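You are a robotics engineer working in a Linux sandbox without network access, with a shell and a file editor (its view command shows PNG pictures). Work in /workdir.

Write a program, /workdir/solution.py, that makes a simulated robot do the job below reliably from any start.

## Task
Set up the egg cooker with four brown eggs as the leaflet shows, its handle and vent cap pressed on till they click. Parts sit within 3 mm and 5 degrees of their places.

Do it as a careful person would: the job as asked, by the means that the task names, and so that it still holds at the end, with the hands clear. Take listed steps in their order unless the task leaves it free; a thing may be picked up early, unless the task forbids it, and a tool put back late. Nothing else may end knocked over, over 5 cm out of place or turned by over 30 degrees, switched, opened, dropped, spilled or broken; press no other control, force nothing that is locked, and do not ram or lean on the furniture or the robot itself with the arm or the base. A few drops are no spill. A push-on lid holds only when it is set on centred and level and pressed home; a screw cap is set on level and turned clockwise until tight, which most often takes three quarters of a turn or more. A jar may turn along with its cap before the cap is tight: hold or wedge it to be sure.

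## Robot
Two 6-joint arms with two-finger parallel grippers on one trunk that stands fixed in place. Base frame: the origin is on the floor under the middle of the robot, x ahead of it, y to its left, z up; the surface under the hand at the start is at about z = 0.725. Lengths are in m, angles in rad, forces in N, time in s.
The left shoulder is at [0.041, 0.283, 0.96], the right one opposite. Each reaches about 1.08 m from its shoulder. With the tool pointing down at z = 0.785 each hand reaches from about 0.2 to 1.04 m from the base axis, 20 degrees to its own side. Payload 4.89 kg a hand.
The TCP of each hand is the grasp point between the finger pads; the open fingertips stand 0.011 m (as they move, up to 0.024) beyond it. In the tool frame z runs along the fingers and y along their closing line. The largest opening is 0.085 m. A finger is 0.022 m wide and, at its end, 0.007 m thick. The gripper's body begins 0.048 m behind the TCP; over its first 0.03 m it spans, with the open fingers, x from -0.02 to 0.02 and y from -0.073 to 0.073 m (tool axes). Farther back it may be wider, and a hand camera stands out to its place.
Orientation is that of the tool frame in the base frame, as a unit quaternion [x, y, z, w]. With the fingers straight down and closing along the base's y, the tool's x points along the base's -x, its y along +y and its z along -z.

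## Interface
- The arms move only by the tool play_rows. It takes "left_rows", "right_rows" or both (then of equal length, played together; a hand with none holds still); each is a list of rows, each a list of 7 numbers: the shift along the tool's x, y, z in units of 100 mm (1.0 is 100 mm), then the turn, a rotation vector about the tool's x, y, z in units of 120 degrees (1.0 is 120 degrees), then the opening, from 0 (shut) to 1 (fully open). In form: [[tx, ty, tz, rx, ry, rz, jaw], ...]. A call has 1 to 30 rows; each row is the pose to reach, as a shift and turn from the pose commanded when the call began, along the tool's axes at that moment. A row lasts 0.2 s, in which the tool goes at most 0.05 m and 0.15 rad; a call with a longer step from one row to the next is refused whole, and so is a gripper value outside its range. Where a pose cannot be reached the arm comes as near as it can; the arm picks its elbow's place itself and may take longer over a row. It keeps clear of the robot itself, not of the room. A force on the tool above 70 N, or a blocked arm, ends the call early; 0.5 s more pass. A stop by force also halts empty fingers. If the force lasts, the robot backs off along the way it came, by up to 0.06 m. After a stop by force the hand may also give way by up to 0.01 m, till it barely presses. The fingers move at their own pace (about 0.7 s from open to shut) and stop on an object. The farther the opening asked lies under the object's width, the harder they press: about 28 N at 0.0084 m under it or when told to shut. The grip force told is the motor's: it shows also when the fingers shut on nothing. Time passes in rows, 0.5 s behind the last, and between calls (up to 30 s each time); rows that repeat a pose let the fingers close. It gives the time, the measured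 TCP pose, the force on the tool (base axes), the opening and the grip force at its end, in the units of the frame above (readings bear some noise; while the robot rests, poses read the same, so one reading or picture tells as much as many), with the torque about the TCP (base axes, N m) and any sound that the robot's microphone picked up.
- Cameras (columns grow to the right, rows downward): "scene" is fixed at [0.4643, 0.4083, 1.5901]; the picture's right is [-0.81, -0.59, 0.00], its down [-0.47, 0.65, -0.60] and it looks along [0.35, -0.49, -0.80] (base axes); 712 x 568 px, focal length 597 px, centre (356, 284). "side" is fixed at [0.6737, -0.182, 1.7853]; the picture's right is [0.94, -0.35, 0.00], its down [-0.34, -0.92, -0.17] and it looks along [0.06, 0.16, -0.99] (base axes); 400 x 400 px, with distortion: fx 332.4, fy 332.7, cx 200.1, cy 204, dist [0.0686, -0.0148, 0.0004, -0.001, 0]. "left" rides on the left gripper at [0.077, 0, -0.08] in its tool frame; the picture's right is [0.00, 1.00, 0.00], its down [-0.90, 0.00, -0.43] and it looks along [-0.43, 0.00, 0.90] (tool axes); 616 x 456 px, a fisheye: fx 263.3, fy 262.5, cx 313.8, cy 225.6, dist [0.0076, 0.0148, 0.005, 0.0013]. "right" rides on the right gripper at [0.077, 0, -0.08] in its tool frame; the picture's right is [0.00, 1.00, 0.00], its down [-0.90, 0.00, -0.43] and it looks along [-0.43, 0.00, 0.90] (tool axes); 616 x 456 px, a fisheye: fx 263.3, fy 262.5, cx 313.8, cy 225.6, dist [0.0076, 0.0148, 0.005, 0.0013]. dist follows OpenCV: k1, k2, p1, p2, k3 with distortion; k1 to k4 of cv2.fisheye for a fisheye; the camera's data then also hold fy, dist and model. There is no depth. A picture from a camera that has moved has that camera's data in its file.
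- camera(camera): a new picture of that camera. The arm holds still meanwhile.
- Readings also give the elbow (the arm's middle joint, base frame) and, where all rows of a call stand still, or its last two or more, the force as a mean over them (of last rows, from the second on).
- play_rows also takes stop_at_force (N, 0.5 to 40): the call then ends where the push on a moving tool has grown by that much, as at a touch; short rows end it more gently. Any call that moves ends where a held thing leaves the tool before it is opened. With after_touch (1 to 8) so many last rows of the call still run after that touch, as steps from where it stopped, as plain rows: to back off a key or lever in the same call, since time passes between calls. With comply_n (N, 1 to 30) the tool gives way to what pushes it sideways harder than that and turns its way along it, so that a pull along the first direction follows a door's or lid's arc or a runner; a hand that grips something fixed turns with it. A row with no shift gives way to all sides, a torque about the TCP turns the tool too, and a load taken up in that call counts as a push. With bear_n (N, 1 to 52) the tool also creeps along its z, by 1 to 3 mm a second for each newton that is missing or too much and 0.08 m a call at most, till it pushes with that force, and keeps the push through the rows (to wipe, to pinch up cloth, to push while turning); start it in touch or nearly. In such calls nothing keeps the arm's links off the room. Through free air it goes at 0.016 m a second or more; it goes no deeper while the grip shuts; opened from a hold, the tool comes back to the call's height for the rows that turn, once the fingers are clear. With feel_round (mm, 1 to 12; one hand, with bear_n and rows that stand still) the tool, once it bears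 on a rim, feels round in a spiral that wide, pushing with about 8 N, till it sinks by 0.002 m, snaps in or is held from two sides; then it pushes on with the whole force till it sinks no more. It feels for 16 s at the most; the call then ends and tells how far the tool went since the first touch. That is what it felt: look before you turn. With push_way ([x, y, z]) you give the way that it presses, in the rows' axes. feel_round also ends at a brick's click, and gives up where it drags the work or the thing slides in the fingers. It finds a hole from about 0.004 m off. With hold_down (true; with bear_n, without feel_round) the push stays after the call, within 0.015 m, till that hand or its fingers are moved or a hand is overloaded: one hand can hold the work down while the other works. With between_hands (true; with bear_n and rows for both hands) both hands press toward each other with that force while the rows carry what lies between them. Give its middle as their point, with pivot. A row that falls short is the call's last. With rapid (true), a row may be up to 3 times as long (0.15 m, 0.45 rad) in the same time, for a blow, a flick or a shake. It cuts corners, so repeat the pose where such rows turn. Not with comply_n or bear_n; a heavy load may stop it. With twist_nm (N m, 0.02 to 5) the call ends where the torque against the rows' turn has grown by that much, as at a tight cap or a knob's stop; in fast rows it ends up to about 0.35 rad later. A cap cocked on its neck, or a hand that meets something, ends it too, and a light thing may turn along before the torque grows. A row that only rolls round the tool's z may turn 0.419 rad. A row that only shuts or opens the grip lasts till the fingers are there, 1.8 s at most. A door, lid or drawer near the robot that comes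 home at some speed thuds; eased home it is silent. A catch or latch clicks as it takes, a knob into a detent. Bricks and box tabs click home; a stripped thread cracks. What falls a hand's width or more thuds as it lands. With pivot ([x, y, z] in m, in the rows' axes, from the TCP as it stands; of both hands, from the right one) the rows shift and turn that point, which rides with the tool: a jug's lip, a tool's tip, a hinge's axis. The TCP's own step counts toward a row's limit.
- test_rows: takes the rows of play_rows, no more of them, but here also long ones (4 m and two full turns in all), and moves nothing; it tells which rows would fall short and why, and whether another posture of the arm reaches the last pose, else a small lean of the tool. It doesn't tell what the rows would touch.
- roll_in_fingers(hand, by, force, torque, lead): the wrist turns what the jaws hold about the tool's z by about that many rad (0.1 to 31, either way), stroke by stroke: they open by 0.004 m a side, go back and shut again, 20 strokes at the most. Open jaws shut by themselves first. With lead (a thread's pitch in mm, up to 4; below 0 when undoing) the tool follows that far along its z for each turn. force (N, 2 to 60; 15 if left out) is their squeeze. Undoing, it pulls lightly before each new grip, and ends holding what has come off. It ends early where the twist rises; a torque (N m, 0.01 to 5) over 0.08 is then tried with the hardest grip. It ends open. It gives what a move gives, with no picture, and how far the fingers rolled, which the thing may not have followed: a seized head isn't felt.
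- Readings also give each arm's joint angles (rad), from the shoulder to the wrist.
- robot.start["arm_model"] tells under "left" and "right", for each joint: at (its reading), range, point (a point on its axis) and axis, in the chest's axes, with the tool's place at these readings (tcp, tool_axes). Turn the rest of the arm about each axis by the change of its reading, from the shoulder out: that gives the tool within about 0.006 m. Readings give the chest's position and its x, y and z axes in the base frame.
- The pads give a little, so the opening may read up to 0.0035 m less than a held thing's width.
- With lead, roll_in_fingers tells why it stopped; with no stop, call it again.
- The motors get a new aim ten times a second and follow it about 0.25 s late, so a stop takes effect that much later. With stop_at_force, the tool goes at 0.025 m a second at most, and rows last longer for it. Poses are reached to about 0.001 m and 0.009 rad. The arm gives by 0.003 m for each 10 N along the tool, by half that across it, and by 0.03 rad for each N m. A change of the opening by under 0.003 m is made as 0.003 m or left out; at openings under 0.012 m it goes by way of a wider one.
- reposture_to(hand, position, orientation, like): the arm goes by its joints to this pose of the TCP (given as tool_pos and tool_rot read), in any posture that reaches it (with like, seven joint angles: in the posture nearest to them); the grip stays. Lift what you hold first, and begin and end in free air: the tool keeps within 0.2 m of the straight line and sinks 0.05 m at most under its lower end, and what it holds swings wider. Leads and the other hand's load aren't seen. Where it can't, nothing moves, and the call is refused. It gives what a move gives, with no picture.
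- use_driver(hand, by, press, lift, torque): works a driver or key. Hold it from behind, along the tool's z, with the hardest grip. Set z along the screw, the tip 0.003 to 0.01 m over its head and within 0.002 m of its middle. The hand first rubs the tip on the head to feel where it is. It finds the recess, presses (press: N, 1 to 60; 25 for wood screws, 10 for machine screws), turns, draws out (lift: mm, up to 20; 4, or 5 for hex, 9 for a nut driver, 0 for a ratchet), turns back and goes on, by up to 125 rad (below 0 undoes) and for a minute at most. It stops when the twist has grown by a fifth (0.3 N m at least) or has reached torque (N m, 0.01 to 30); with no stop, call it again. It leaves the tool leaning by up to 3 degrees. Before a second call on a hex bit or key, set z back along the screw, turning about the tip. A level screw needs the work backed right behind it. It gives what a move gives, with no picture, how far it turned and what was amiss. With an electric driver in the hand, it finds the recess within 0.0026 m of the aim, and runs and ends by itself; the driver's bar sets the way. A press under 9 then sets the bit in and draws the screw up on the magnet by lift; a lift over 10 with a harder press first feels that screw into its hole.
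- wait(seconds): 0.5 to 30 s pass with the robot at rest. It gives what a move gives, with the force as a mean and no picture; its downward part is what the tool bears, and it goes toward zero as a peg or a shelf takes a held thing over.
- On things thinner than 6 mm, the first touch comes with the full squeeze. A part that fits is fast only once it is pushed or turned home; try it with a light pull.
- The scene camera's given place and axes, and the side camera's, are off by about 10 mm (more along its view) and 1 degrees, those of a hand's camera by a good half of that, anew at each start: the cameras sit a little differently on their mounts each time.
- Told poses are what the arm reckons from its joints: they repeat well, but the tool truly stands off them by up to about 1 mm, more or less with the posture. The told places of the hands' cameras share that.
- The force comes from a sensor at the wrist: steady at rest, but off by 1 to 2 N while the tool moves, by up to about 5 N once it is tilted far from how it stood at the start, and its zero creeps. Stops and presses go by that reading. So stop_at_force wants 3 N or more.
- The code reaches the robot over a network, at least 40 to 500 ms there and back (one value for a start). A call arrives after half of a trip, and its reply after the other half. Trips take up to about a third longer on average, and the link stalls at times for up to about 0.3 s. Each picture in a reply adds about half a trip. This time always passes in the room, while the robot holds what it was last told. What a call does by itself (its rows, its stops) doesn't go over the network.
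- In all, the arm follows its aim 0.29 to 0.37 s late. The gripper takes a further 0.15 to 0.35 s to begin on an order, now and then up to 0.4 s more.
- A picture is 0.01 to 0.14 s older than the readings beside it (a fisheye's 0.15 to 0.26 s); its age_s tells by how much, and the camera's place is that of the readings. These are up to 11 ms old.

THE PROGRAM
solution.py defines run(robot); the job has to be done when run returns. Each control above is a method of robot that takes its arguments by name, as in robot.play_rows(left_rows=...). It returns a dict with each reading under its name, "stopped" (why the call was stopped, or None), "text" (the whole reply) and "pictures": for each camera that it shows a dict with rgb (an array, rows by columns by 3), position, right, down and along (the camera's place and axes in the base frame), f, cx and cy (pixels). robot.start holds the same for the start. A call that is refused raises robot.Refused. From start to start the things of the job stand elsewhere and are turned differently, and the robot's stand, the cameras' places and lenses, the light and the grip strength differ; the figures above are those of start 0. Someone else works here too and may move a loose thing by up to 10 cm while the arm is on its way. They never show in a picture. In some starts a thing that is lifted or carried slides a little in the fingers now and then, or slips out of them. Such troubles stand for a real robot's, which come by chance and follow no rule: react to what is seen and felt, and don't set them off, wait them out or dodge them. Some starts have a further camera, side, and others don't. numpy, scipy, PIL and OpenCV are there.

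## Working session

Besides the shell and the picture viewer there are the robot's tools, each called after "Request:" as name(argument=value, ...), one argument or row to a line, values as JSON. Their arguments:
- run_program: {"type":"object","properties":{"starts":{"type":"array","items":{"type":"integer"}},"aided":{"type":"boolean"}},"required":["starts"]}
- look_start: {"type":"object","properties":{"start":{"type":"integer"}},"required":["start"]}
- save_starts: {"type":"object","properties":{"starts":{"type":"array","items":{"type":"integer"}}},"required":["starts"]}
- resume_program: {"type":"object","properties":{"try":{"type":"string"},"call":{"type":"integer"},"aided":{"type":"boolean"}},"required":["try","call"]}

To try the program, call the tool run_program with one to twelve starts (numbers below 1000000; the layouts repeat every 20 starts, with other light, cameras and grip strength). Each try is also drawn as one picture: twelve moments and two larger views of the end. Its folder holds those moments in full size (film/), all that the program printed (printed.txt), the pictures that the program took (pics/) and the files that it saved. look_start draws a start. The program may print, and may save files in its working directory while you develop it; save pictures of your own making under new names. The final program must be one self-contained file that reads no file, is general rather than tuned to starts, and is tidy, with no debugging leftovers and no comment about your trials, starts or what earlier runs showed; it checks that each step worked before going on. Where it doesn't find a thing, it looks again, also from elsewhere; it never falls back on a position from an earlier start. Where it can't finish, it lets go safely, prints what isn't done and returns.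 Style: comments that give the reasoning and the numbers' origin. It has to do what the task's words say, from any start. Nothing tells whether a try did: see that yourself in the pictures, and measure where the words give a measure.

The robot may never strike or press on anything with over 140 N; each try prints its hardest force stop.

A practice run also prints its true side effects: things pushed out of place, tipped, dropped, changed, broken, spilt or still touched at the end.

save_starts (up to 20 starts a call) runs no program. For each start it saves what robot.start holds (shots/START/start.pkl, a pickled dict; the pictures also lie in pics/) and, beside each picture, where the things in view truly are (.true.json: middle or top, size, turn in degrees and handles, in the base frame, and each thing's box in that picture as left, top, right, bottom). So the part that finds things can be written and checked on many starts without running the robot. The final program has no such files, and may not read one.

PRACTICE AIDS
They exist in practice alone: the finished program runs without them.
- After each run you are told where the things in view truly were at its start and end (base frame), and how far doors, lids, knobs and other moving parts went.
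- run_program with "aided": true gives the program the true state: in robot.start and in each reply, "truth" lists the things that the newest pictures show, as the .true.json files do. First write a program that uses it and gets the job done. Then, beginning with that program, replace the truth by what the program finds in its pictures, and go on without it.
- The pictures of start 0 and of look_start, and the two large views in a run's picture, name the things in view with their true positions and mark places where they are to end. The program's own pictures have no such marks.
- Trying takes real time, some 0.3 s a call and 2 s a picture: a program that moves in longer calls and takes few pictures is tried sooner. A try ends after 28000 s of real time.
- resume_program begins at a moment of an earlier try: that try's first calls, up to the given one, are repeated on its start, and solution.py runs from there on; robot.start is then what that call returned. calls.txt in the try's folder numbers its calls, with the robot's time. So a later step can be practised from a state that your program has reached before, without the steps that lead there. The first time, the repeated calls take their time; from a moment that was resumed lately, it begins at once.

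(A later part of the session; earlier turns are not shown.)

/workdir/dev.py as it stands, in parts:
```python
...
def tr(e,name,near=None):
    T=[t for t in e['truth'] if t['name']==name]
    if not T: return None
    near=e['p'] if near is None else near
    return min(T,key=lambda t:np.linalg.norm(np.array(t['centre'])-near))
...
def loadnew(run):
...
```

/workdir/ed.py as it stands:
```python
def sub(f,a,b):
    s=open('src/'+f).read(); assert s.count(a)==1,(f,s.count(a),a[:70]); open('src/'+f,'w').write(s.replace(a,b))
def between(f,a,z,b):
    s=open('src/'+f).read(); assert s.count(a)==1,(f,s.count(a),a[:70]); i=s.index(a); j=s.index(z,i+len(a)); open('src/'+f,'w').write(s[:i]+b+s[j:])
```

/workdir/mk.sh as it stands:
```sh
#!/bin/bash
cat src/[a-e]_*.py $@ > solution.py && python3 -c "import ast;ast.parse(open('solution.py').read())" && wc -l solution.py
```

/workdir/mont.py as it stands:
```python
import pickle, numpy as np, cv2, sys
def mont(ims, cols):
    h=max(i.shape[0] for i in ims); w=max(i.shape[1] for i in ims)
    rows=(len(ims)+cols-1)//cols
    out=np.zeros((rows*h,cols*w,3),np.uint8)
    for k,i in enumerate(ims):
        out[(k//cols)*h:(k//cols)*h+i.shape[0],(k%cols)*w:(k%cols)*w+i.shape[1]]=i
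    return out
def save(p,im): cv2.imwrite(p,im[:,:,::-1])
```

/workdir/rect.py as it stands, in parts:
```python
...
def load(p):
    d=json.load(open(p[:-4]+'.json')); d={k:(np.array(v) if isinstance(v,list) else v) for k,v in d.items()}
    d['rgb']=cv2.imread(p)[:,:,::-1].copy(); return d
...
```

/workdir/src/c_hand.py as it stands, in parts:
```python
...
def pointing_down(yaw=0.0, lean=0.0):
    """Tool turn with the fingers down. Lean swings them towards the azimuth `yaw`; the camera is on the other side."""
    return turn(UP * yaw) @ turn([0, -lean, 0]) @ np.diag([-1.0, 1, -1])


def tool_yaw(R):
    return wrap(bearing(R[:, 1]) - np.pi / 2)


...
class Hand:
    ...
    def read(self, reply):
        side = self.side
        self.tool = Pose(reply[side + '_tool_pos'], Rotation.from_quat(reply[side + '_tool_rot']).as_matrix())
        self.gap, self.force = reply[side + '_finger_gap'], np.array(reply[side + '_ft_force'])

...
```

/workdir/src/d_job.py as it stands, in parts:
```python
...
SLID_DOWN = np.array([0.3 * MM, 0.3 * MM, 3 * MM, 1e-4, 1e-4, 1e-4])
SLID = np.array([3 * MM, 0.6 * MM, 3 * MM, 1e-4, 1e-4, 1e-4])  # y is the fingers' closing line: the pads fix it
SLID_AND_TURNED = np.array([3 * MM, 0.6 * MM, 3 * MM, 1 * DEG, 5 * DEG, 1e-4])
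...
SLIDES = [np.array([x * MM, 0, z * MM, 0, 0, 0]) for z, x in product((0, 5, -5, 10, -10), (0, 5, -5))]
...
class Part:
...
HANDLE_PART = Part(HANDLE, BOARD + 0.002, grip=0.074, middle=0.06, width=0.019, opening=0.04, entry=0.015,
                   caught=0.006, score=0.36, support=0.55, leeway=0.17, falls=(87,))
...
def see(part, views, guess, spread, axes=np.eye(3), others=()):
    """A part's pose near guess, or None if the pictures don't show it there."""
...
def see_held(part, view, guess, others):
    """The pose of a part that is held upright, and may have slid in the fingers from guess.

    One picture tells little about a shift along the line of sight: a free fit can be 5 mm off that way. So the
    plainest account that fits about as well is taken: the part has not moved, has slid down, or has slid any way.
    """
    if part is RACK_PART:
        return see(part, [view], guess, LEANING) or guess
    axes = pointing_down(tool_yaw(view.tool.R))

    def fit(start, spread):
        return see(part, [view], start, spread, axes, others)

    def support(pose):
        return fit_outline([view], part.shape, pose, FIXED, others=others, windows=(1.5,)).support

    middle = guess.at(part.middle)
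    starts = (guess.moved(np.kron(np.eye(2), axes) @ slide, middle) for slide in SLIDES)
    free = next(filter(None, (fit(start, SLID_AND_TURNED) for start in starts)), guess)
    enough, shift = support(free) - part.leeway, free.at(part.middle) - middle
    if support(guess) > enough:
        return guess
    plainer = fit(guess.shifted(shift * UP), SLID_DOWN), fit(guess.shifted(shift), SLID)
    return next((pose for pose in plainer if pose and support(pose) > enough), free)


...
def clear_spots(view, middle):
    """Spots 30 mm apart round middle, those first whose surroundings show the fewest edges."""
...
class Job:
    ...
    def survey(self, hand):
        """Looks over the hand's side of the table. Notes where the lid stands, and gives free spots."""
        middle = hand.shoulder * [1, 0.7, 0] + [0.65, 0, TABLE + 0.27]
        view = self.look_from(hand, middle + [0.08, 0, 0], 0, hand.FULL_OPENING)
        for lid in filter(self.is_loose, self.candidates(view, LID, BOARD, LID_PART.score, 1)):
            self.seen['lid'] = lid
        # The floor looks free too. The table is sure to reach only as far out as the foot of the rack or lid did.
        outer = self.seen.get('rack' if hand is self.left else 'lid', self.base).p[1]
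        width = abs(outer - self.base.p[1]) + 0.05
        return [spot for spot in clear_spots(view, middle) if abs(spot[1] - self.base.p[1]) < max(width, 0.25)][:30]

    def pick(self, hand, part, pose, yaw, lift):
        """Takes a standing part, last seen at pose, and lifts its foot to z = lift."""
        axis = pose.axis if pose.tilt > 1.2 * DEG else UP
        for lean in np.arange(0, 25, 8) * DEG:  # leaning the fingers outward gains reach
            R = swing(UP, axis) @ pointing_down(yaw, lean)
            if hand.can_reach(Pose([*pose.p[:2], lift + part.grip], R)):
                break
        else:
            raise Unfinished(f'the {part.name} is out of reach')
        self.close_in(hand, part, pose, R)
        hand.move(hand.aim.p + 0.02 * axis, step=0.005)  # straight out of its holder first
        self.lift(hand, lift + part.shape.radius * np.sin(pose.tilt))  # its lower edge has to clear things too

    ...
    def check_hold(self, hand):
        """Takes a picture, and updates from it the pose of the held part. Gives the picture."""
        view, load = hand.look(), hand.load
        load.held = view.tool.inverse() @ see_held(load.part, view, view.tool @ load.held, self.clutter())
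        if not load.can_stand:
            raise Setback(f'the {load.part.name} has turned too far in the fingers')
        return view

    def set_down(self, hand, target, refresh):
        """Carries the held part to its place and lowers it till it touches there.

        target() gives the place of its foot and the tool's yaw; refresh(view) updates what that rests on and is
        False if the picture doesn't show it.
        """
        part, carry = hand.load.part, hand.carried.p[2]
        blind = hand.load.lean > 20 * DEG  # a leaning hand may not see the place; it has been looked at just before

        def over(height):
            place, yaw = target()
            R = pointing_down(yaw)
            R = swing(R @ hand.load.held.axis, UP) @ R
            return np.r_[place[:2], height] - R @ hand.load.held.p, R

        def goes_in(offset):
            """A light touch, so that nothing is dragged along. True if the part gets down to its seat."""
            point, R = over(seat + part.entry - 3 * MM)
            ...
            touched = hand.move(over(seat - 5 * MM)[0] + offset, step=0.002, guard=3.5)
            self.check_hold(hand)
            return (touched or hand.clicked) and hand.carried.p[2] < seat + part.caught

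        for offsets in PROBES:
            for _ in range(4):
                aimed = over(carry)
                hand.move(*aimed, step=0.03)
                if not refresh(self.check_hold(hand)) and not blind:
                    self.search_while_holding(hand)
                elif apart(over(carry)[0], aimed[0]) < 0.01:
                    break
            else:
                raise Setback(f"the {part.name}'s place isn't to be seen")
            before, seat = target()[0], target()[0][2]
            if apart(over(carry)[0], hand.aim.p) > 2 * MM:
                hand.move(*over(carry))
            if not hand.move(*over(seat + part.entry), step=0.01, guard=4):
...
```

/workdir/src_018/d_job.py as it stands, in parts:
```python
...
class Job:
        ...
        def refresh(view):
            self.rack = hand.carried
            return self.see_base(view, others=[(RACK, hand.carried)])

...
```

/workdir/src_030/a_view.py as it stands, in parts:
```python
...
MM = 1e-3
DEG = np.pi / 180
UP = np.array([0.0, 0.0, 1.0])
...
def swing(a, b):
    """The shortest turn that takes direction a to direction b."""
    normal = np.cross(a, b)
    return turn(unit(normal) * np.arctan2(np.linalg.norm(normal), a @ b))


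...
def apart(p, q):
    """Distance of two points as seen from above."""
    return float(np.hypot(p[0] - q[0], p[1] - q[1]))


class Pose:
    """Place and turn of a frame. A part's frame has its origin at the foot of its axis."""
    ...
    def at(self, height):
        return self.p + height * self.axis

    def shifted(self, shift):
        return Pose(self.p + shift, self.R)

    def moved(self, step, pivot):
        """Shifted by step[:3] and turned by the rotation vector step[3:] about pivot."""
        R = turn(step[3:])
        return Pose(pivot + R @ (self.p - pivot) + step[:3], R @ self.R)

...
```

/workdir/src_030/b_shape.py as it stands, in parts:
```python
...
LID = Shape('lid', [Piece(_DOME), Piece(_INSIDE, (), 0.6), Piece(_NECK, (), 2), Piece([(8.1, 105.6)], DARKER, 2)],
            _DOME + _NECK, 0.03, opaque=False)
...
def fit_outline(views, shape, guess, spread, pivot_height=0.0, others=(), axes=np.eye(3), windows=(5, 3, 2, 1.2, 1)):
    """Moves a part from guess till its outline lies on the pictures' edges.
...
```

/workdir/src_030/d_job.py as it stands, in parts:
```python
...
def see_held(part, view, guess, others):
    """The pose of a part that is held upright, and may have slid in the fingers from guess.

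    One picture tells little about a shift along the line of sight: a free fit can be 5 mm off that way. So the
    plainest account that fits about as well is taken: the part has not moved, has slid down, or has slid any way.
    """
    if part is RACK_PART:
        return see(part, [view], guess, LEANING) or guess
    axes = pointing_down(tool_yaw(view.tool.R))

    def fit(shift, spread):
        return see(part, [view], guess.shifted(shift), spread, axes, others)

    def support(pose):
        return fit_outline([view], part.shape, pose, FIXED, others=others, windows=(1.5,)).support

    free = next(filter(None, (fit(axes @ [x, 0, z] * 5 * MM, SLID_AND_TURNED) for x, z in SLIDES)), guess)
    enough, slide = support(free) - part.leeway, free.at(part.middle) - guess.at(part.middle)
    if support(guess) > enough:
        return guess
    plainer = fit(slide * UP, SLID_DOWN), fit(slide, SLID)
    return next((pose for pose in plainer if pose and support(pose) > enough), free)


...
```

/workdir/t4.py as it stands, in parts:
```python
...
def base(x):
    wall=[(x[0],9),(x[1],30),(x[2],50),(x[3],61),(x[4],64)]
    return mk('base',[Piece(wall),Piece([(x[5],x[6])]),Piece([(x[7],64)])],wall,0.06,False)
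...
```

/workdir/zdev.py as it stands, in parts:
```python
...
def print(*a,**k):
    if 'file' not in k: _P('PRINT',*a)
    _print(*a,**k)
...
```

```bash
cd /workdir && cat src/c_hand.py; cat u11.py; cat zdrop.py
```

```text
# ---------------------------------------------------------------- hands

class Setback(Exception):
    """An attempt went wrong. The step starts again by looking at how things stand."""


class Unfinished(Exception):
    """The job can't be taken further."""


def pointing_down(yaw=0.0, lean=0.0):
    """Tool turn with the fingers down. Lean swings them towards the azimuth `yaw`; the camera is on the other side."""
    return turn(UP * yaw) @ turn([0, -lean, 0]) @ np.diag([-1.0, 1, -1])


def tool_yaw(R):
    return wrap(bearing(R[:, 1]) - np.pi / 2)


def hand_spheres(tool, opening):
    """Middles and radii of spheres that enclose fingers, gripper, camera and wrist."""
    half, tip = opening / 2 / MM, finger_reach(opening) / MM
    spheres = [(0, side * y, z, r) for side in (1, -1) for y, z, r in
               ((half + 3, tip - 9, 10), (half + 6, tip - 28, 13), (half + 19, tip - 48, 15), (45, -66, 26))]
    spheres = np.array(spheres + [(77, 0, -80, 22), (0, 0, -85, 42), (0, 0, -145, 50), (0, 0, -215, 75)]) * MM
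    return tool(spheres[:, :3]), spheres[:, 3]


@dataclass
class Load:
    """What a hand holds."""
    part: 'Part'
    held: Pose  # in the tool frame
    gap: float
    home: Pose  # where it was taken from

    @property
    def lean(self):
        """The lean that the hand needs to stand the part upright; pi if the fingers hold it by its ends."""
        x, y, z = self.held.axis
        return float(np.arctan2(-x, -z)) if abs(y) < 0.4 else np.pi

    @property
    def can_stand(self):
        """Leaning farther than this, the wrist would meet the table."""
        return -30 * DEG < self.lean < 66 * DEG


class Hand:
    """One arm with its gripper and camera, commanded in poses of the base frame."""

    FULL_OPENING = 85 * MM

    def __init__(self, robot, side):
        self.robot, self.side = robot, side
        self.read(robot.start)
        self.aim, self.opening, self.load = self.tool, self.FULL_OPENING, None
        picture = robot.start['pictures'][side]
        self.told_mount = self.mount = self.tool.inverse() @ Pose(picture['position'], camera_axes(picture))
        self.calibrated = self.clicked = False
        chest = Pose(robot.start['chest position'], np.array(robot.start['chest axes']).T)
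        self.shoulder = chest(robot.start['arm_model'][side]['point'][0])

    def read(self, reply):
        side = self.side
        self.tool = Pose(reply[side + '_tool_pos'], Rotation.from_quat(reply[side + '_tool_rot']).as_matrix())
        self.gap, self.force = reply[side + '_finger_gap'], np.array(reply[side + '_ft_force'])

    def call(self, control, **arguments):
        """One call of the robot. A click may come with any reply, so each is listened to."""
        try:
            reply = control(**arguments)
        except self.robot.Refused as refusal:
            raise Setback(f'the robot refused a call ({refusal})') from refusal
        heard = ' '.join(line for line in reply['text'].splitlines() if line.startswith('heard'))
        self.clicked = (self.clicked or 'snap' in heard or 'click' in heard) and 'pop' not in heard
        return reply

    @property
    def yaw(self):
        return tool_yaw(self.aim.R)

    @property
    def carried(self):
        """The held part's pose in the base frame."""
        return self.tool @ self.load.held

    def within_reach(self, point, radius=0.87):
        """The point, drawn in towards the shoulder if need be. Fingers down, the arm reaches 0.885 m at z = 0.97."""
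        shrink = min(1.0, radius / apart(point, self.shoulder))
        return np.r_[self.shoulder[:2] + (np.array(point[:2]) - self.shoulder[:2]) * shrink, point[2]]

    def rows_to(self, goal, step):
        """Rows along the straight way from the commanded pose to goal, within the limits of 50 mm and 0.15 rad."""
        way = self.aim.inverse() @ goal
        twist = Rotation.from_matrix(way.R).as_rotvec()
        count = int(np.ceil(max(1e-6, np.linalg.norm(way.p) / step, np.linalg.norm(twist) / 0.14)))
        whole = np.r_[way.p / 0.1, twist / (120 * DEG)]
        jaw = min(self.opening / self.FULL_OPENING, 1.0)
        return [[*map(float, whole * k / count), jaw] for k in range(1, count + 1)]

    def halfway(self, goal):
        """The wrist can't turn through the back, so a big turn goes by way of this upright pose."""
        return Pose(self.within_reach(self.aim.p), pointing_down((self.yaw + tool_yaw(goal.R)) / 2))

    def can_reach(self, *goals):
        rows = [self.rows_to(goal, 4.0)[-1] for goal in (self.halfway(goals[0]), *goals)]
        return 'every row is in reach' in self.call(self.robot.test_rows, **{self.side + '_rows': rows})['text']

    def play(self, rows, **options):
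        """Plays rows and keeps track of the commanded pose. True if the call was stopped early."""
        reply = self.call(self.robot.play_rows, **{self.side + '_rows': rows}, **options)
        self.read(reply)
        last = np.array(rows[-1])
        self.aim = self.aim @ Pose(last[:3] * 0.1, turn(last[3:6] * 120 * DEG))
        stopped = bool(reply['stopped'])
        # After a stop, a press or a pose out of reach, the robot goes on from where it is. Otherwise the
        # reading is the commanded pose give or take 0.5 mm, and taking in a third of the difference ends any drift.
        error = np.r_[self.tool.p - self.aim.p, Rotation.from_matrix(self.tool.R @ self.aim.R.T).as_rotvec()]
        lost_track = stopped or 'bear_n' in options or np.linalg.norm(error[:3]) > 3 * MM
        self.aim = self.aim.moved(error * (1 if lost_track else 1 / 3), self.aim.p)
        if self.load and ('left the tool' in reply['text'] or self.gap < self.load.gap - 2.8 * MM):
            name, self.load = self.load.part.name, None
            raise Setback(f'the {name} slipped out of the fingers')
        return stopped

    def move(self, point=None, R=None, opening=None, step=0.04, guard=None):
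        """Goes straight to a pose and lets the arm settle. With a guard (N), True if a touch ended the move."""
        goal = Pose(self.aim.p if point is None else point, self.aim.R if R is None else R)
        if abs(tool_yaw(goal.R) - self.yaw) > 2:
            between = self.halfway(goal)
            self.move(between.p, between.R)
        self.opening = self.opening if opening is None else opening
        options = {'stop_at_force': guard} if guard else {}
        while True:
            rows = self.rows_to(goal, step)
            # One more row at the goal: the arm lags by 0.37 s, and a picture may be 0.26 s old.
            if self.play((rows + rows[-1:])[:30], **options):
                if guard:
                    return True
                raise Setback('the hand met something on its way')
            if len(rows) < 30:
                return False

    def rise(self, height, **options):
        if height > self.aim.p[2] + MM:
            self.move([*self.aim.p[:2], height], **options)

    def press(self, force):
        """Bears straight down with a force, then rests where the tool got to."""
        self.play(self.rows_to(self.aim, 1.0) * 5, bear_n=force, push_way=[*map(float, -UP @ self.aim.R)])
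        # The commanded pose is left half a millimetre too deep for each newton of the push.
        rest, self.aim = self.aim, self.aim.shifted(-0.5 * MM * force * UP)
        self.move(rest.p)

    def set_fingers(self, opening):
        self.opening = opening
        self.play(self.rows_to(self.aim, 1.0))

    def let_go(self, opening):
        self.load = None
        self.set_fingers(opening)

    def look(self):
        picture = self.call(self.robot.camera, camera=self.side)['pictures'][self.side]
        # The camera's axes are told with one more digit than the tool's quaternion.
        tool = Pose(self.tool.p, camera_axes(picture) @ self.told_mount.R.T)
        return View(picture, tool, self.mount, self.gap, self.calibrated)
exec(open('dev.py').read())
np.set_printoptions(precision=0)
V=loadnew('runs/031_start19')
held=Pose([36.4e-3,-0.3e-3,62.9e-3],swing(UP,np.array([-np.sin(43.4*DEG),0,-np.cos(43.4*DEG)])))
for i in (49,50,51):
    v=V[i]; t0=time.time(); p=see_held(HANDLE_PART,v,v.tool@held,()); t=tr(v.e,'rack handle'); print(i,p.tilt/DEG,t['tilt'],(p.at(0.034)-t['centre'])*1e3,time.time()-t0)
ims=[]
for run in sorted(glob.glob('runs/031*')+glob.glob('runs/02[46]*')):
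    m=re.search(r'SPOT (\d+)',open(run+'/trace.txt').read()); ms=re.findall(r'SPOT (\d+)',open(run+'/trace.txt').read())
    V=loadnew(run); done=set()
    for i in map(int,ms):
        v=V[i]; side=v.e['side']
        if side in done: continue
        done.add(side); middle=v.tool.p-[0.08,0,0]
        T0=[t for e in V.L[:40] for t in e['truth']]
        outer=[t for t in T0 if t['name']==('egg rack' if side=='left' else 'dome lid')][0]['centre'][1]; by=[t for t in T0 if 'base' in t['name']][-1]['centre'][1]
        S=[s for s in clear_spots(v,middle) if abs(s[1]-by)<max(abs(outer-by)+0.05,0.25)][:30]
        im=v.picture['rgb'].copy()
        for k,s in enumerate(S): cv2.circle(im,tuple(v.project(s).astype(int)),5 if k<4 else 2,(255,0,0) if k<4 else (0,0,255),-1)
        ims.append(cv2.resize(im[20:320,130:490],None,fx=0.75,fy=0.75,interpolation=cv2.INTER_AREA))
save('v/a.png',mont(ims[-18:],6))

# ======== experiment: let a part fall on purpose, to try the ways back
_sd=Job.set_down; _done=set()
def _sd2(j,h,target,refresh):
    n=h.load.part.name
    g=np.random.default_rng(int(abs(j.left.robot.start['left_tool_pos'][0]*1e4+j.left.robot.start['right_tool_pos'][1]*1e5))+len(n)+7*ord(n[0]))
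    if n in _DROP and n not in _done and (n!='egg' or len(j.filled)>=int(g.integers(0,4))):
        _done.add(n); p=h.aim.p; way=(j.base.p-p)*[1,1,0]; L=np.linalg.norm(way)
        if n in ('rack','lid'):
            q=p+way*g.uniform(0.15,0.6) if n=='lid' else p+way*g.uniform(0.35,0.95); h.move(q,step=0.03)
        else:
            q=p+unit(way)*g.uniform(0.25,1)*(L-0.13)+[g.uniform(-0.01,0.03),0,0]
            if n=='egg': q[2]-=0.03
            h.move(q,pointing_down(g.uniform(-1.5,1.5),g.uniform(-0.5,0.5)),step=0.03)
        _P('DROP',n,_f(q*1e3,0))
        h.let_go(h.load.part.opening); h.move(R=pointing_down())
        raise Setback('dropped on purpose')
    return _sd(j,h,target,refresh)
Job.set_down=_sd2
_DROP=('handle','egg')
```

```bash
cd /workdir && cat dev.py | head -60; cat > u12.py <<'E'
exec(open('dev.py').read())
np.set_printoptions(precision=1,suppress=True)
V=loadnew('runs/031_start19')
held=Pose([36.4e-3,-0.3e-3,62.9e-3],swing(UP,np.array([-np.sin(43.4*DEG),0,-np.cos(43.4*DEG)])))
part=HANDLE_PART
for i in (49,50,51):
    v=V[i]; t=tr(v.e,'rack handle'); guess=v.tool@held; axes=pointing_down(tool_yaw(v.tool.R)); middle=guess.at(part.middle)
    print('look',i,'true tilt',t['tilt'])
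    for s in SLIDES:
        st=guess.moved(np.kron(np.eye(2), axes) @ s, middle)
        f=fit_outline([v],part.shape,st,SLID_AND_TURNED,part.middle,(),axes)
        print('  ',s[:3]*1e3,round(s[4]/DEG),'sup %.2f seen %.2f tilt %.1f'%(f.support,f.seen,f.pose.tilt/DEG),(f.pose.at(0.034)-t['centre'])*1e3)
E
python3 u12.py
```

```text
import glob,pickle,os,time,sys
for f in sorted(glob.glob('src/[a-e]_*.py')): exec(compile(open(f).read(),f,'exec'))
from mont import mont
def save(a,b):
    if isinstance(b,str): a,b=b,a
    cv2.imwrite(a,b[:,:,::-1])
np.set_printoptions(precision=2,suppress=True,linewidth=200)
c,s=np.cos(np.radians(25.7)),np.sin(np.radians(25.7))
NOM=Pose([0.077,0,-0.08],np.array([[0,1,0],[-c,0,-s],[-s,0,c]]).T)
def mkview(e,mount):
    v=View(e['pic'],Pose(e['p'],camera_axes(e['pic'])@NOM.R.T),mount,e['gap']); v.e=e; return v
def tr(e,name,near=None):
    T=[t for t in e['truth'] if t['name']==name]
    if not T: return None
    near=e['p'] if near is None else near
    return min(T,key=lambda t:np.linalg.norm(np.array(t['centre'])-near))
def tpose(t):
    return Pose([*t['centre'][:2],(t['foot_top_z'][0]+t['centre'][2]-t['size'][2]/2)/2],turn(UP*np.radians(t['yaw']+90)))
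def loadrun(run,verbose=False):
    L=pickle.load(open(run+'/log.pkl','rb')); f=run+'/cal.pkl'
    if os.path.exists(f) and not verbose: M={k:Pose(*v) for k,v in pickle.load(open(f,'rb')).items()}
    else:
        M={}
        for side in ('left','right'):
            E=[e for e in L if e['tag']=='egg rack' and e['side']==side and e['p'][2]<0.9][:3]
            if len(E)<3: continue
            t=tpose(tr(E[0],'egg rack')); t.p[2]=0.733 if side=='left' else 0.775
            t0=time.time(); V=[mkview(e,NOM) for e in E]; r=calibrate(V,NOM,t)
            if r is None: print(run,side,'FAILED',[m and len(m[1]) for m in [match_dots(v,t,0.04,8) for v in V]]); continue
            M[side]=r[0]
            if verbose:
                V=[mkview(e,r[0]) for e in E]
                P=[fit_dots(v,match_dots(v,r[1],0.02,7),np.array([.01,.01,.01,.1,.1,.1])) for v in V]
                print(run[5:],side,(r[0].p-NOM.p)*1e3,Rotation.from_matrix(r[0].R@NOM.R.T).as_rotvec()/DEG,'rack',(r[1].p-t.p)*1e3,round((r[1].yaw-t.yaw)/DEG,1),'views',np.abs([(p.p-r[1].p)*1e3 for p in P]).max(0),round(max(p.tilt for p in P)/DEG,2),round(time.time()-t0,1))
        pickle.dump({k:(v.p,v.R) for k,v in M.items()},open(f,'wb'))
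    return [mkview(e,M[e['side']]) for e in L if e['side'] in M]
RUNS=sorted(glob.glob('runs/00[89]*'))
import re
from PIL import Image
def loadnew(run):
    L=pickle.load(open(run+'/log.pkl','rb')); V=[]
    F=sorted([f for f in glob.glob(run+'/pics/*.png') if '/000_' not in f],key=lambda f:int(os.path.basename(f).split('_')[0]))
    assert len(F)==len(L),(len(F),len(L))
    class Lazy:
        def __len__(s): return len(L)
        def __getitem__(s,i):
            e=L[i]; f=F[i]
            v=View(dict(e['pic'],rgb=np.array(Image.open(f).convert('RGB'))),Pose(e['p'],e['R']),Pose(*e['mount']),e['gap']); v.e=e; v.n=i; return v
    z=Lazy(); z.L=L; return z
look 49 true tilt 35
   [0. 0. 0.] 0 sup 0.40 seen 0.70 tilt 1.2 [-15.1  -1.3  -5.1]
   [5. 0. 0.] 0 sup 0.45 seen 0.69 tilt 4.6 [-17.9  -1.1  -4.1]
   [-5.  0.  0.] 0 sup 0.38 seen 0.71 tilt 1.9 [-12.8  -1.1  -6. ]
   [0. 0. 5.] 0 sup 0.41 seen 0.73 tilt 2.7 [-16.8  -1.1 -10.8]
   [5. 0. 5.] 0 sup 0.33 seen 0.71 tilt 1.3 [-20.6  -1.2 -10. ]
   [-5.  0.  5.] 0 sup 0.39 seen 0.72 tilt 1.3 [ -9.8  -1.1 -10.9]
   [ 0.  0. -5.] 0 sup 0.41 seen 0.73 tilt 0.7 [-16.1  -2.5  -1.8]
   [ 5.  0. -5.] 0 sup 0.42 seen 0.73 tilt 1.5 [-20.6  -1.3  -1.6]
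   [-5.  0. -5.] 0 sup 0.41 seen 0.75 tilt 1.4 [-9.  -1.2 -2. ]
   [ 0.  0. 10.] 0 sup 0.43 seen 0.69 tilt 2.0 [-14.4  -1.1 -15.8]
   [ 5.  0. 10.] 0 sup 0.32 seen 0.71 tilt 2.9 [-24.1  -1.8 -14.2]
   [-5.  0. 10.] 0 sup 0.38 seen 0.72 tilt 3.3 [-12.4  -1.1 -14.5]
   [  0.   0. -10.] 0 sup 0.38 seen 0.77 tilt 1.3 [-15.9  -1.2   5.9]
   [  5.   0. -10.] 0 sup 0.38 seen 0.72 tilt 1.4 [-19.   -2.2   3.4]
   [ -5.   0. -10.] 0 sup 0.36 seen 0.76 tilt 2.9 [-13.1  -1.1   5.4]
   [0. 0. 0.] 12 sup 0.44 seen 0.72 tilt 16.6 [-26.   -1.5  -2.5]
   [0. 0. 0.] -12 sup 0.42 seen 0.67 tilt 11.5 [-11.2  -2.6  -2.8]
   [0. 0. 0.] 24 sup 0.55 seen 0.75 tilt 29.9 [-30.2  -1.6  -0.9]
   [0. 0. 0.] -24 sup 0.53 seen 0.64 tilt 32.9 [-2.4 -1.3 -0.4]
   [0. 0. 0.] 36 sup 0.56 seen 0.75 tilt 33.6 [-31.5  -1.6  -0.1]
   [0. 0. 0.] -36 sup 0.49 seen 0.63 tilt 34.1 [-0.6 -1.5 -0.1]
look 50 true tilt 35
   [0. 0. 0.] 0 sup 0.33 seen 0.72 tilt 0.8 [-15.4  -1.1  -4.8]
   [5. 0. 0.] 0 sup 0.45 seen 0.71 tilt 1.5 [-21.5  -0.6  -3.8]
   [-5.  0.  0.] 0 sup 0.33 seen 0.71 tilt 0.9 [-10.   -1.   -4.8]
   [0. 0. 5.] 0 sup 0.28 seen 0.72 tilt 1.6 [-15.8  -1.4 -10.2]
   [5. 0. 5.] 0 sup 0.31 seen 0.70 tilt 1.2 [-20.8  -1.3  -9.6]
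   [-5.  0.  5.] 0 sup 0.30 seen 0.72 tilt 0.5 [-10.5  -1.6 -10.7]
   [ 0.  0. -5.] 0 sup 0.38 seen 0.72 tilt 0.9 [-14.6  -0.9  -1.6]
   [ 5.  0. -5.] 0 sup 0.41 seen 0.75 tilt 2.0 [-21.2  -0.8  -1.1]
   [-5.  0. -5.] 0 sup 0.45 seen 0.79 tilt 3.7 [-13.   -0.6   0.8]
   [ 0.  0. 10.] 0 sup 0.43 seen 0.70 tilt 1.3 [-13.4  -0.7 -15.4]
   [ 5.  0. 10.] 0 sup 0.41 seen 0.69 tilt 1.6 [-21.4  -1.  -14.2]
   [-5.  0. 10.] 0 sup 0.39 seen 0.72 tilt 1.0 [ -9.3  -0.9 -16. ]
   [  0.   0. -10.] 0 sup 0.43 seen 0.76 tilt 1.2 [-14.2  -1.1   6.3]
   [  5.   0. -10.] 0 sup 0.52 seen 0.72 tilt 2.3 [-20.9  -0.6   4.4]
   [ -5.   0. -10.] 0 sup 0.44 seen 0.76 tilt 1.1 [-9.7 -1.1  5.8]
   [0. 0. 0.] 12 sup 0.56 seen 0.72 tilt 14.6 [-22.4  -0.8  -1.9]
   [0. 0. 0.] -12 sup 0.40 seen 0.67 tilt 11.7 [-10.3  -1.1  -2.7]
   [0. 0. 0.] 24 sup 0.49 seen 0.71 tilt 25.3 [-29.8  -0.5  -1.3]
   [0. 0. 0.] -24 sup 0.42 seen 0.67 tilt 24.8 [-6.  -1.3 -1.9]
   [0. 0. 0.] 36 sup 0.39 seen 0.71 tilt 36.4 [-32.6  -1.2   0.8]
   [0. 0. 0.] -36 sup 0.76 seen 0.63 tilt 34.2 [-0.3 -0.3  0.3]
look 51 true tilt 35
   [0. 0. 0.] 0 sup 0.33 seen 0.71 tilt 2.9 [-12.7  -1.6  -3.1]
   [5. 0. 0.] 0 sup 0.33 seen 0.71 tilt 1.4 [-18.4  -1.2  -4.3]
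   [-5.  0.  0.] 0 sup 0.35 seen 0.72 tilt 0.9 [-8.8 -1.6 -5. ]
   [0. 0. 5.] 0 sup 0.33 seen 0.72 tilt 1.7 [-15.6  -1.5 -10.5]
   [5. 0. 5.] 0 sup 0.26 seen 0.70 tilt 2.4 [-21.4  -1.2  -9.9]
   [-5.  0.  5.] 0 sup 0.33 seen 0.72 tilt 0.3 [-10.   -1.6 -10.8]
   [ 0.  0. -5.] 0 sup 0.37 seen 0.72 tilt 0.6 [-16.   -1.5   1.1]
   [ 5.  0. -5.] 0 sup 0.34 seen 0.72 tilt 0.3 [-19.4  -1.5   1.1]
   [-5.  0. -5.] 0 sup 0.42 seen 0.75 tilt 1.0 [-9.4 -1.   1.1]
   [ 0.  0. 10.] 0 sup 0.33 seen 0.71 tilt 0.8 [-13.9  -1.6 -15.5]
   [ 5.  0. 10.] 0 sup 0.37 seen 0.70 tilt 1.3 [-19.3  -2.2 -14.8]
   [-5.  0. 10.] 0 sup 0.34 seen 0.72 tilt 2.4 [-11.1  -1.6 -15.7]
   [  0.   0. -10.] 0 sup 0.44 seen 0.72 tilt 4.0 [-18.3  -0.8   6.1]
   [  5.   0. -10.] 0 sup 0.48 seen 0.76 tilt 1.1 [-21.1  -0.9   3.8]
   [ -5.   0. -10.] 0 sup 0.41 seen 0.75 tilt 3.8 [-14.   -0.8   6.2]
   [0. 0. 0.] 12 sup 0.38 seen 0.73 tilt 15.9 [-24.1  -1.8  -2.5]
   [0. 0. 0.] -12 sup 0.44 seen 0.68 tilt 10.1 [-11.7  -2.   -2.9]
   [0. 0. 0.] 24 sup 0.41 seen 0.73 tilt 25.0 [-27.8  -1.5  -1.5]
   [0. 0. 0.] -24 sup 0.36 seen 0.65 tilt 27.9 [-1.5 -1.5 -2.6]
   [0. 0. 0.] 36 sup 0.47 seen 0.74 tilt 34.6 [-32.4  -0.9   0.2]
   [0. 0. 0.] -36 sup 0.43 seen 0.63 tilt 33.9 [-0.4 -1.2  0.1]
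```

```bash
cd /workdir && cat > e19.py <<'E'
from ed import *
f='src/d_job.py'
between(f,"# Where the fit of a held part starts, in turn","\n# Where a part is tried in turn","SLIDES = ((0, 0), (0, -1), (0, 1), (1, 0), (-1, 0), (0, -2), (0, 2))  # where to try a lost fit again, in 5 mm (x, z)\n")
E
cat ed.py; grep -n "class Shape" -A25 src/b_shape.py | head -60
```

```text
def sub(f,a,b):
    s=open('src/'+f).read(); assert s.count(a)==1,(f,s.count(a),a[:70]); open('src/'+f,'w').write(s.replace(a,b))
def between(f,a,z,b):
    s=open('src/'+f).read(); assert s.count(a)==1,(f,s.count(a),a[:70]); i=s.index(a); j=s.index(z,i+len(a)); open('src/'+f,'w').write(s[:i]+b+s[j:])
40:class Shape:
41-    """A round part: the pieces whose outlines show, and the solid (radius, height in mm) that hides things."""
42-
43-    def __init__(self, name, pieces, solid, faint, opaque=True):
44-        self.name, self.pieces, self.opaque = name, pieces, opaque
45-        self.faint = faint  # a step in log colour that counts as half an edge
46-        solid = np.array(solid, float) * MM
47-        self.height, self.radius = solid[:, 1].max(), solid[:, 0].max()
48-        self.levels = np.linspace(solid[0, 1], self.height, 1 + int(self.height / MM))
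49-        self.radii = np.interp(self.levels, solid[:, 1], solid[:, 0])
50-
51-    def hides(self, pose, eye, points, margin):
52-        """True where the line of sight passes through the part, taken as a stack of discs grown by margin."""
53-        to_part = pose.inverse()
54-        eye = to_part(eye)
55-        ray = to_part(points) - eye
56-        share = (self.levels - eye[2]) / np.where(np.abs(ray[:, 2:]) < 1e-9, 1e-9, ray[:, 2:])
57-        radius = np.hypot(eye[0] + share * ray[:, :1], eye[1] + share * ray[:, 1:2])
58-        return ((radius < self.radii + margin) & (share > 0) & (share < 0.99)).any(1)
59-
60-    def distance(self, pose, points):
61-        """How far each point is from the part."""
62-        q = pose.inverse()(points)
63-        outside = np.maximum(np.hypot(q[:, :1], q[:, 1:2]) - self.radii, 0)
64-        return np.hypot(outside, q[:, 2:] - self.levels).min(1)
65-
```

```bash
cd /workdir && cat > e19.py <<'E'
from ed import *
f='d_job.py'
between(f,"# Where the fit of a held part starts, in turn","\n# Where a part is tried in turn","SLIDES = ((0, 0), (0, -1), (0, 1), (1, 0), (-1, 0), (0, -2), (0, 2))  # where to try a lost fit again, in 5 mm (x, z)\n")
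sub(f,"""    def fit(start, spread):
        return see(part, [view], start, spread, axes, others)
""","""    def fit(shift, spread):
        return see(part, [view], guess.shifted(shift), spread, axes, others)
""")
sub(f,"""    middle = guess.at(part.middle)
    starts = (guess.moved(np.kron(np.eye(2), axes) @ slide, middle) for slide in SLIDES)
    free = next(filter(None, (fit(start, SLID_AND_TURNED) for start in starts)), guess)
    enough, shift = support(free) - part.leeway, free.at(part.middle) - middle
""","""    free = next(filter(None, (fit(axes @ [x, 0, z] * 5 * MM, SLID_AND_TURNED) for x, z in SLIDES)), guess)
    enough, slide = support(free) - part.leeway, free.at(part.middle) - guess.at(part.middle)
""")
sub(f,"fit(guess.shifted(shift * UP), SLID_DOWN), fit(guess.shifted(shift), SLID)","fit(slide * UP, SLID_DOWN), fit(slide, SLID)")
between(f,"        # The floor looks free too.","\n    def pick(self","""        # The floor looks free too. The table is sure to reach only as far out as the foot of the rack or lid did.
        outer = self.seen.get('rack' if hand is self.left else 'lid', self.base).p[1]
        width = max(abs(outer - self.base.p[1]) + 0.05, 0.25)
        spots = [spot for spot in clear_spots(view, middle) if abs(spot[1] - self.base.p[1]) < width]
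        if 'lid' in self.seen:  # the clear lid shows few edges, so its place looks free as well
            spots = [spot for spot in spots if apart(spot, self.seen['lid'].p) > LID.radius + 0.04]
        return spots[:30]
""")
sub(f,"""        blind = hand.load.lean > 20 * DEG  # a leaning hand may not see the place; it has been looked at just before

""","""
""")
sub(f,"""                if not refresh(self.check_hold(hand)) and not blind:
""","""                # A leaning hand may not see the place; it has been looked at just before.
                if not refresh(self.check_hold(hand)) and hand.load.lean < 20 * DEG:
""")
E
python3 e19.py && diff src_030/d_job.py src/d_job.py | head -150; cat zdev.py
```

```text
210c210
<     return grid[inner].reshape(-1, 3)[np.argsort(edges[inner].ravel())[:30]]
---
>     return grid[inner].reshape(-1, 3)[np.argsort(edges[inner].ravel())]
238c238
<         self.misses = 0  # failed tries at taking a fallen part
---
>         self.misses = 0  # failed tries in a row at gripping something
364,365c364,368
<     def find(self, hand, part):
<         """The pose of a part that is outside the cooker. The second search takes in parts that have fallen over."""
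---
>     def leads(self, hand, part):
>         """Places to inspect for a part, each with whether a fallen one will do. The second search takes those in."""
>         last = self.seen.get(part.name)
>         if last and last.tilt > TOPPLED:
>             yield last, True
367c370
<             for view in self.lookouts(hand, self.seen.get(part.name)):
---
>             for view in self.lookouts(hand, last):
371,377c374,383
<                 for guess in guesses:
<                     pose = self.inspect(hand, part, guess)
<                     # A fallen egg waits till last: then the tray is empty, and its cup faces the robot.
<                     waits = part is EGG_PART and not thorough and len(self.filled) < 3
<                     if pose and self.is_loose(pose) and not (waits and pose.tilt > TOPPLED):
<                         self.seen[part.name] = pose
<                         return pose
---
>                 # A fallen egg waits till last: then the tray is empty, and its cup faces the robot.
>                 yield from product(guesses, [thorough or part is not EGG_PART or len(self.filled) == 3])
> 
>     def find(self, hand, part):
>         """The pose of a part that is outside the cooker."""
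>         for guess, may_lie in self.leads(hand, part):
>             pose = self.inspect(hand, part, guess)
>             if pose and self.is_loose(pose) and (may_lie or pose.tilt < TOPPLED):
>                 self.seen[part.name] = pose
>                 return pose
461,462c467,468
<             if pose.tilt < TOPPLED:
<                 return self.pick(hand, part, pose, 0, lift)
---
>             if pose.tilt < TOPPLED:  # after two misses something may be in the fingers' way, so they turn
>                 return self.pick(hand, part, pose, AROUND[self.misses // 2 % 3], lift)
467c473
<             if -TOPPLED < hand.load.lean < 66 * DEG:  # leaning farther, the wrist would meet the table
---
>             if hand.load.can_stand:
478c484,490
<         return clear_spots(view, middle)
---
>         # The floor looks free too. The table is sure to reach only as far out as the foot of the rack or lid did.
>         outer = self.seen.get('rack' if hand is self.left else 'lid', self.base).p[1]
>         width = max(abs(outer - self.base.p[1]) + 0.05, 0.25)
>         spots = [spot for spot in clear_spots(view, middle) if abs(spot[1] - self.base.p[1]) < width]
>         if 'lid' in self.seen:  # the clear lid shows few edges, so its place looks free as well
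>             spots = [spot for spot in spots if apart(spot, self.seen['lid'].p) > LID.radius + 0.04]
>         return spots[:30]
512,513c524
<         self.misses += 1  # a grasp that has failed goes to the back of the row
<         for grasp in np.roll(grasps, 1 - self.misses):
---
>         for grasp in np.roll(grasps, -self.misses):  # a grasp that has failed goes to the back of the row
516c527,529
<                 self.misses = 0
---
>                 # The base's wall flares by 4 mm, and would catch a part that lies against it and goes straight up.
>                 away = unit((pose.p - self.base.p) * [1, 1, 0]) * self.is_loose(pose)
>                 hand.move(hand.aim.p + 0.06 * UP + 0.012 * away, step=0.012)
543a557
>         self.misses += 1
547a562,563
>             if again is None and not (first or standing):
>                 break  # the fingers shade a lying part; the width at which they shut will tell if it is there
558a575
>         self.misses = 0
577a595,596
>         if not load.can_stand:
>             raise Setback(f'the {load.part.name} has turned too far in the fingers')
587d605
<         blind = hand.load.lean > 20 * DEG  # a leaning hand may not see the place; it has been looked at just before
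608c626,627
<                 if not refresh(self.check_hold(hand)) and not blind:
---
>                 # A leaning hand may not see the place; it has been looked at just before.
>                 if not refresh(self.check_hold(hand)) and hand.load.lean < 20 * DEG:


# ======== development shim: logs only; the truth is never used for control
import pickle as _pk, traceback as _tb, time as _tm
_T=open('trace.txt','w'); _LOG=[]; _S={'truth':None,'t':0}
_N={'egg':'brown egg','base':'egg cooker base','handle':'rack handle','cap':'steam vent cap','lid':'dome lid','rack':'egg rack'}
def _P(*a): print(f"{_S['t']:6.1f}",*a,file=_T); _T.flush()
def _f(v,n=1): return '['+' '.join(f'{x:.{n}f}' for x in np.ravel(v))+']'
def _ps(p): return 'None' if p is None else f'{_f(p.p*1e3)} lean{_f(p.axis[:2]/DEG)} yaw {p.yaw/DEG:.1f}' if p.tilt<0.3 else f'{_f(p.p*1e3)} tilt {p.tilt/DEG:.1f} to {bearing(p.axis)/DEG:.1f}'
def _tr(name,p):
    if not _S['truth'] or p is None: return ''
    T=[t for t in _S['truth'] if t['name']==_N[name]]
    if not T: return ''
    t=min(T,key=lambda t:np.linalg.norm(np.array(t['centre'])-p.p)); h={'egg':57.2,'base':64,'handle':68,'cap':24,'lid':106,'rack':24}[name]*MM/2
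    return f"| err{_f((p.at(h)-t['centre'])*1e3)} ttilt {t['tilt']} tyaw {t['yaw']+90:.0f}"
_print=print
def print(*a,**k):
    if 'file' not in k: _P('PRINT',*a)
    _print(*a,**k)
class _Rob:
    def __init__(s,r): s.r=r; s.start=r.start; s.Refused=r.Refused; s.n=0
    def __getattr__(s,n):
        def f(**k):
            rep=getattr(s.r,n)(**k); s.n+=1
            if rep.get('truth'): _S['truth']=rep['truth']
            _S['t']=rep.get('time',_S['t']); _S['n']=s.n; _S['text']=rep['text']
            return rep
        return f
def _wrap(o,n,after,before=None):
    f=o[n] if isinstance(o,dict) else o.__dict__[n]; st=isinstance(f,staticmethod); f=f.__func__ if st else f
    def g(*a,**k):
        if before: before(*a,**k)
        try: r=f(*a,**k)
        except Setback:
            if n=='play': after('SLIP',*a,**k)
            raise
        after(r,*a,**k); return r
    if isinstance(o,dict): o[n]=g
    else: setattr(o,n,staticmethod(g) if st else g)
def _look(v,h):
    v.n=len(_LOG); _LOG.append(dict(tag=_S.get('tag',''),side=h.side,pic=v.picture,p=v.tool.p,R=v.tool.R,mount=(h.mount.p,h.mount.R),truth=_S['truth'],gap=h.gap)); _P(f'  look #{v.n} call {_S["n"]}',h.side,_f(v.tool.p*1e3),f'yaw {h.yaw/DEG:.0f}')
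_wrap(Hand,'look',_look)
def _pl(h,rows,**o): _S['aim']=h.aim@Pose(np.array(rows[-1][:3])*0.1)
def _play(r,h,rows,**o):
    x=[l[:110] for l in _S['text'].split('\n') if l.startswith('heard') or 'feel' in l or 'felt' in l or 'out of reach' in l]
    _P('    play',h.side[0],len(rows),_f(h.tool.p*1e3),'e',_f((h.tool.p-_S['aim'].p)*1e3),'F',_f(h.force),f'gap {h.gap*1e3:.1f}',o or '',r if r=='SLIP' else 'STOP' if r else '',x or '')
_wrap(Hand,'play',_play,_pl)
G=globals()
_wrap(G,'fit_outline',lambda r,v,s,g,*a,**k:_S.get('quiet') or _P('    fit',s.name,[w.n for w in v],f'sup {r.support:.2f} seen {r.seen:.2f}',_ps(r.pose),_tr(s.name,r.pose)))
def _q(*a,**k): _S['quiet']=True
def _sf(r,part,v,p,o): _S['quiet']=False; _P('  FALLEN',part.name,[w.n for w in v],r and (f'sup {r.support:.2f} close {r.closeness:.2f} '+_ps(r.pose)+_tr(part.name,r.pose)))
_wrap(G,'see_fallen',_sf,_q)
def _fc(r,j,v,part): _S['quiet']=False; _P('  FCAND',v.n,*[_f(p.at(part.middle)[:2]*1e3,0) for p in r[:5]])
_wrap(Job,'fallen_candidates',_fc,_q)
_wrap(G,'clear_spots',lambda r,v,m:_P('  SPOT',v.n,_f(r[:3,:2]*1e3,0)))
_wrap(Job,"survey",lambda r,j,h:_P("  SPOTS",len(r),_f(np.array(r)[:4,:2]*1e3,0)))
_wrap(Hand,'can_reach',lambda r,h,*g:r or _P('    noreach',_f(g[-1].p*1e3,0),f'yaw {tool_yaw(g[-1].R)/DEG:.0f} lean {180-g[-1].tilt/DEG:.0f}'))
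_wrap(Job,'close_in',lambda r,j,h,part,pose,R:_P('  GRIPPED',part.name,f'lean {h.load.lean/DEG:.0f}'),lambda j,h,part,pose,R:_P('  CLOSE_IN',part.name,f'yaw {tool_yaw(R)/DEG:.0f} lean {180-Pose(UP,R).tilt/DEG:.0f}',f'clear {j.clearance(part.grasp(pose,R).tool,part.grasp(pose,R).opening)*1e3:.0f}'))
_wrap(G,'fit_dots',lambda r,v,m,s:_P('    dots',v.n,m and len(m[1]),_ps(r),_tr('rack' if m and m[1][0,2]<0.01 else 'cap',r)))
_wrap(G,'scan',lambda r,v,s,*a:_S.get('quiet') or _P('    scan',s.name,v.n,*[f'{_f(p.p[:2]*1e3,0)}{c:.2f}' for p,c in r[:5]]))
_wrap(G,'calibrate',lambda r,v,m,k:_P('  calib',r and (_f((r[0].p-m.p)*1e3),_ps(r[1]),_tr('rack',r[1]))))
_wrap(G,'button_azimuth',lambda r,v,b:_P('  button',r and f'{wrap(r-np.pi)/DEG:.1f}',_tr('base',b)))
_wrap(Job,'check_hold',lambda r,j,h:_P('  HOLD',h.load.part.name,_ps(h.load.held),_tr(h.load.part.name,h.carried)))
_wrap(Job,'see_egg',lambda r,j,h,k:_P('  EGG',k,r and f'tilt {r.tilt/DEG:.1f}',_tr('egg',r)))
_wrap(Job,'lid_is_down',lambda r,j,h:_P('  LID',r))
_wrap(Job,'rack_errors',lambda r,j,h:_P('  RACKERR',_f(np.array(r)/[MM,MM,DEG,DEG])))
def _st(n):
    def b(j,*a): _S['tag']=n; _P('STEP',n,a,'call',_S.get('n'))
    return b
for _n in ('put_rack','put_handle','put_egg','true_up_rack','put_lid','put_cap'): _wrap(Job,_n,lambda *a:None,_st(_n))
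_run=run
def run(robot):
    try: _run(_Rob(robot))
    except Exception: _P('CRASH',_tb.format_exc()); _print(_tb.format_exc()[-600:])
    finally:
        _P('END cpu',round(_tm.process_time()),'calls',_S.get('n'))
        for e in _LOG: e['pic']=dict(e['pic'],rgb=cv2.imencode('.png',e['pic']['rgb'])[1] if _KEEP else None)
        _pk.dump(_LOG,open('log.pkl','wb'))
_KEEP=False
```

```bash
cd /workdir && ./mk.sh zdev.py zdrop.py && python3 -m py_compile solution.py && echo ok
```

```text
1710 solution.py
ok
```

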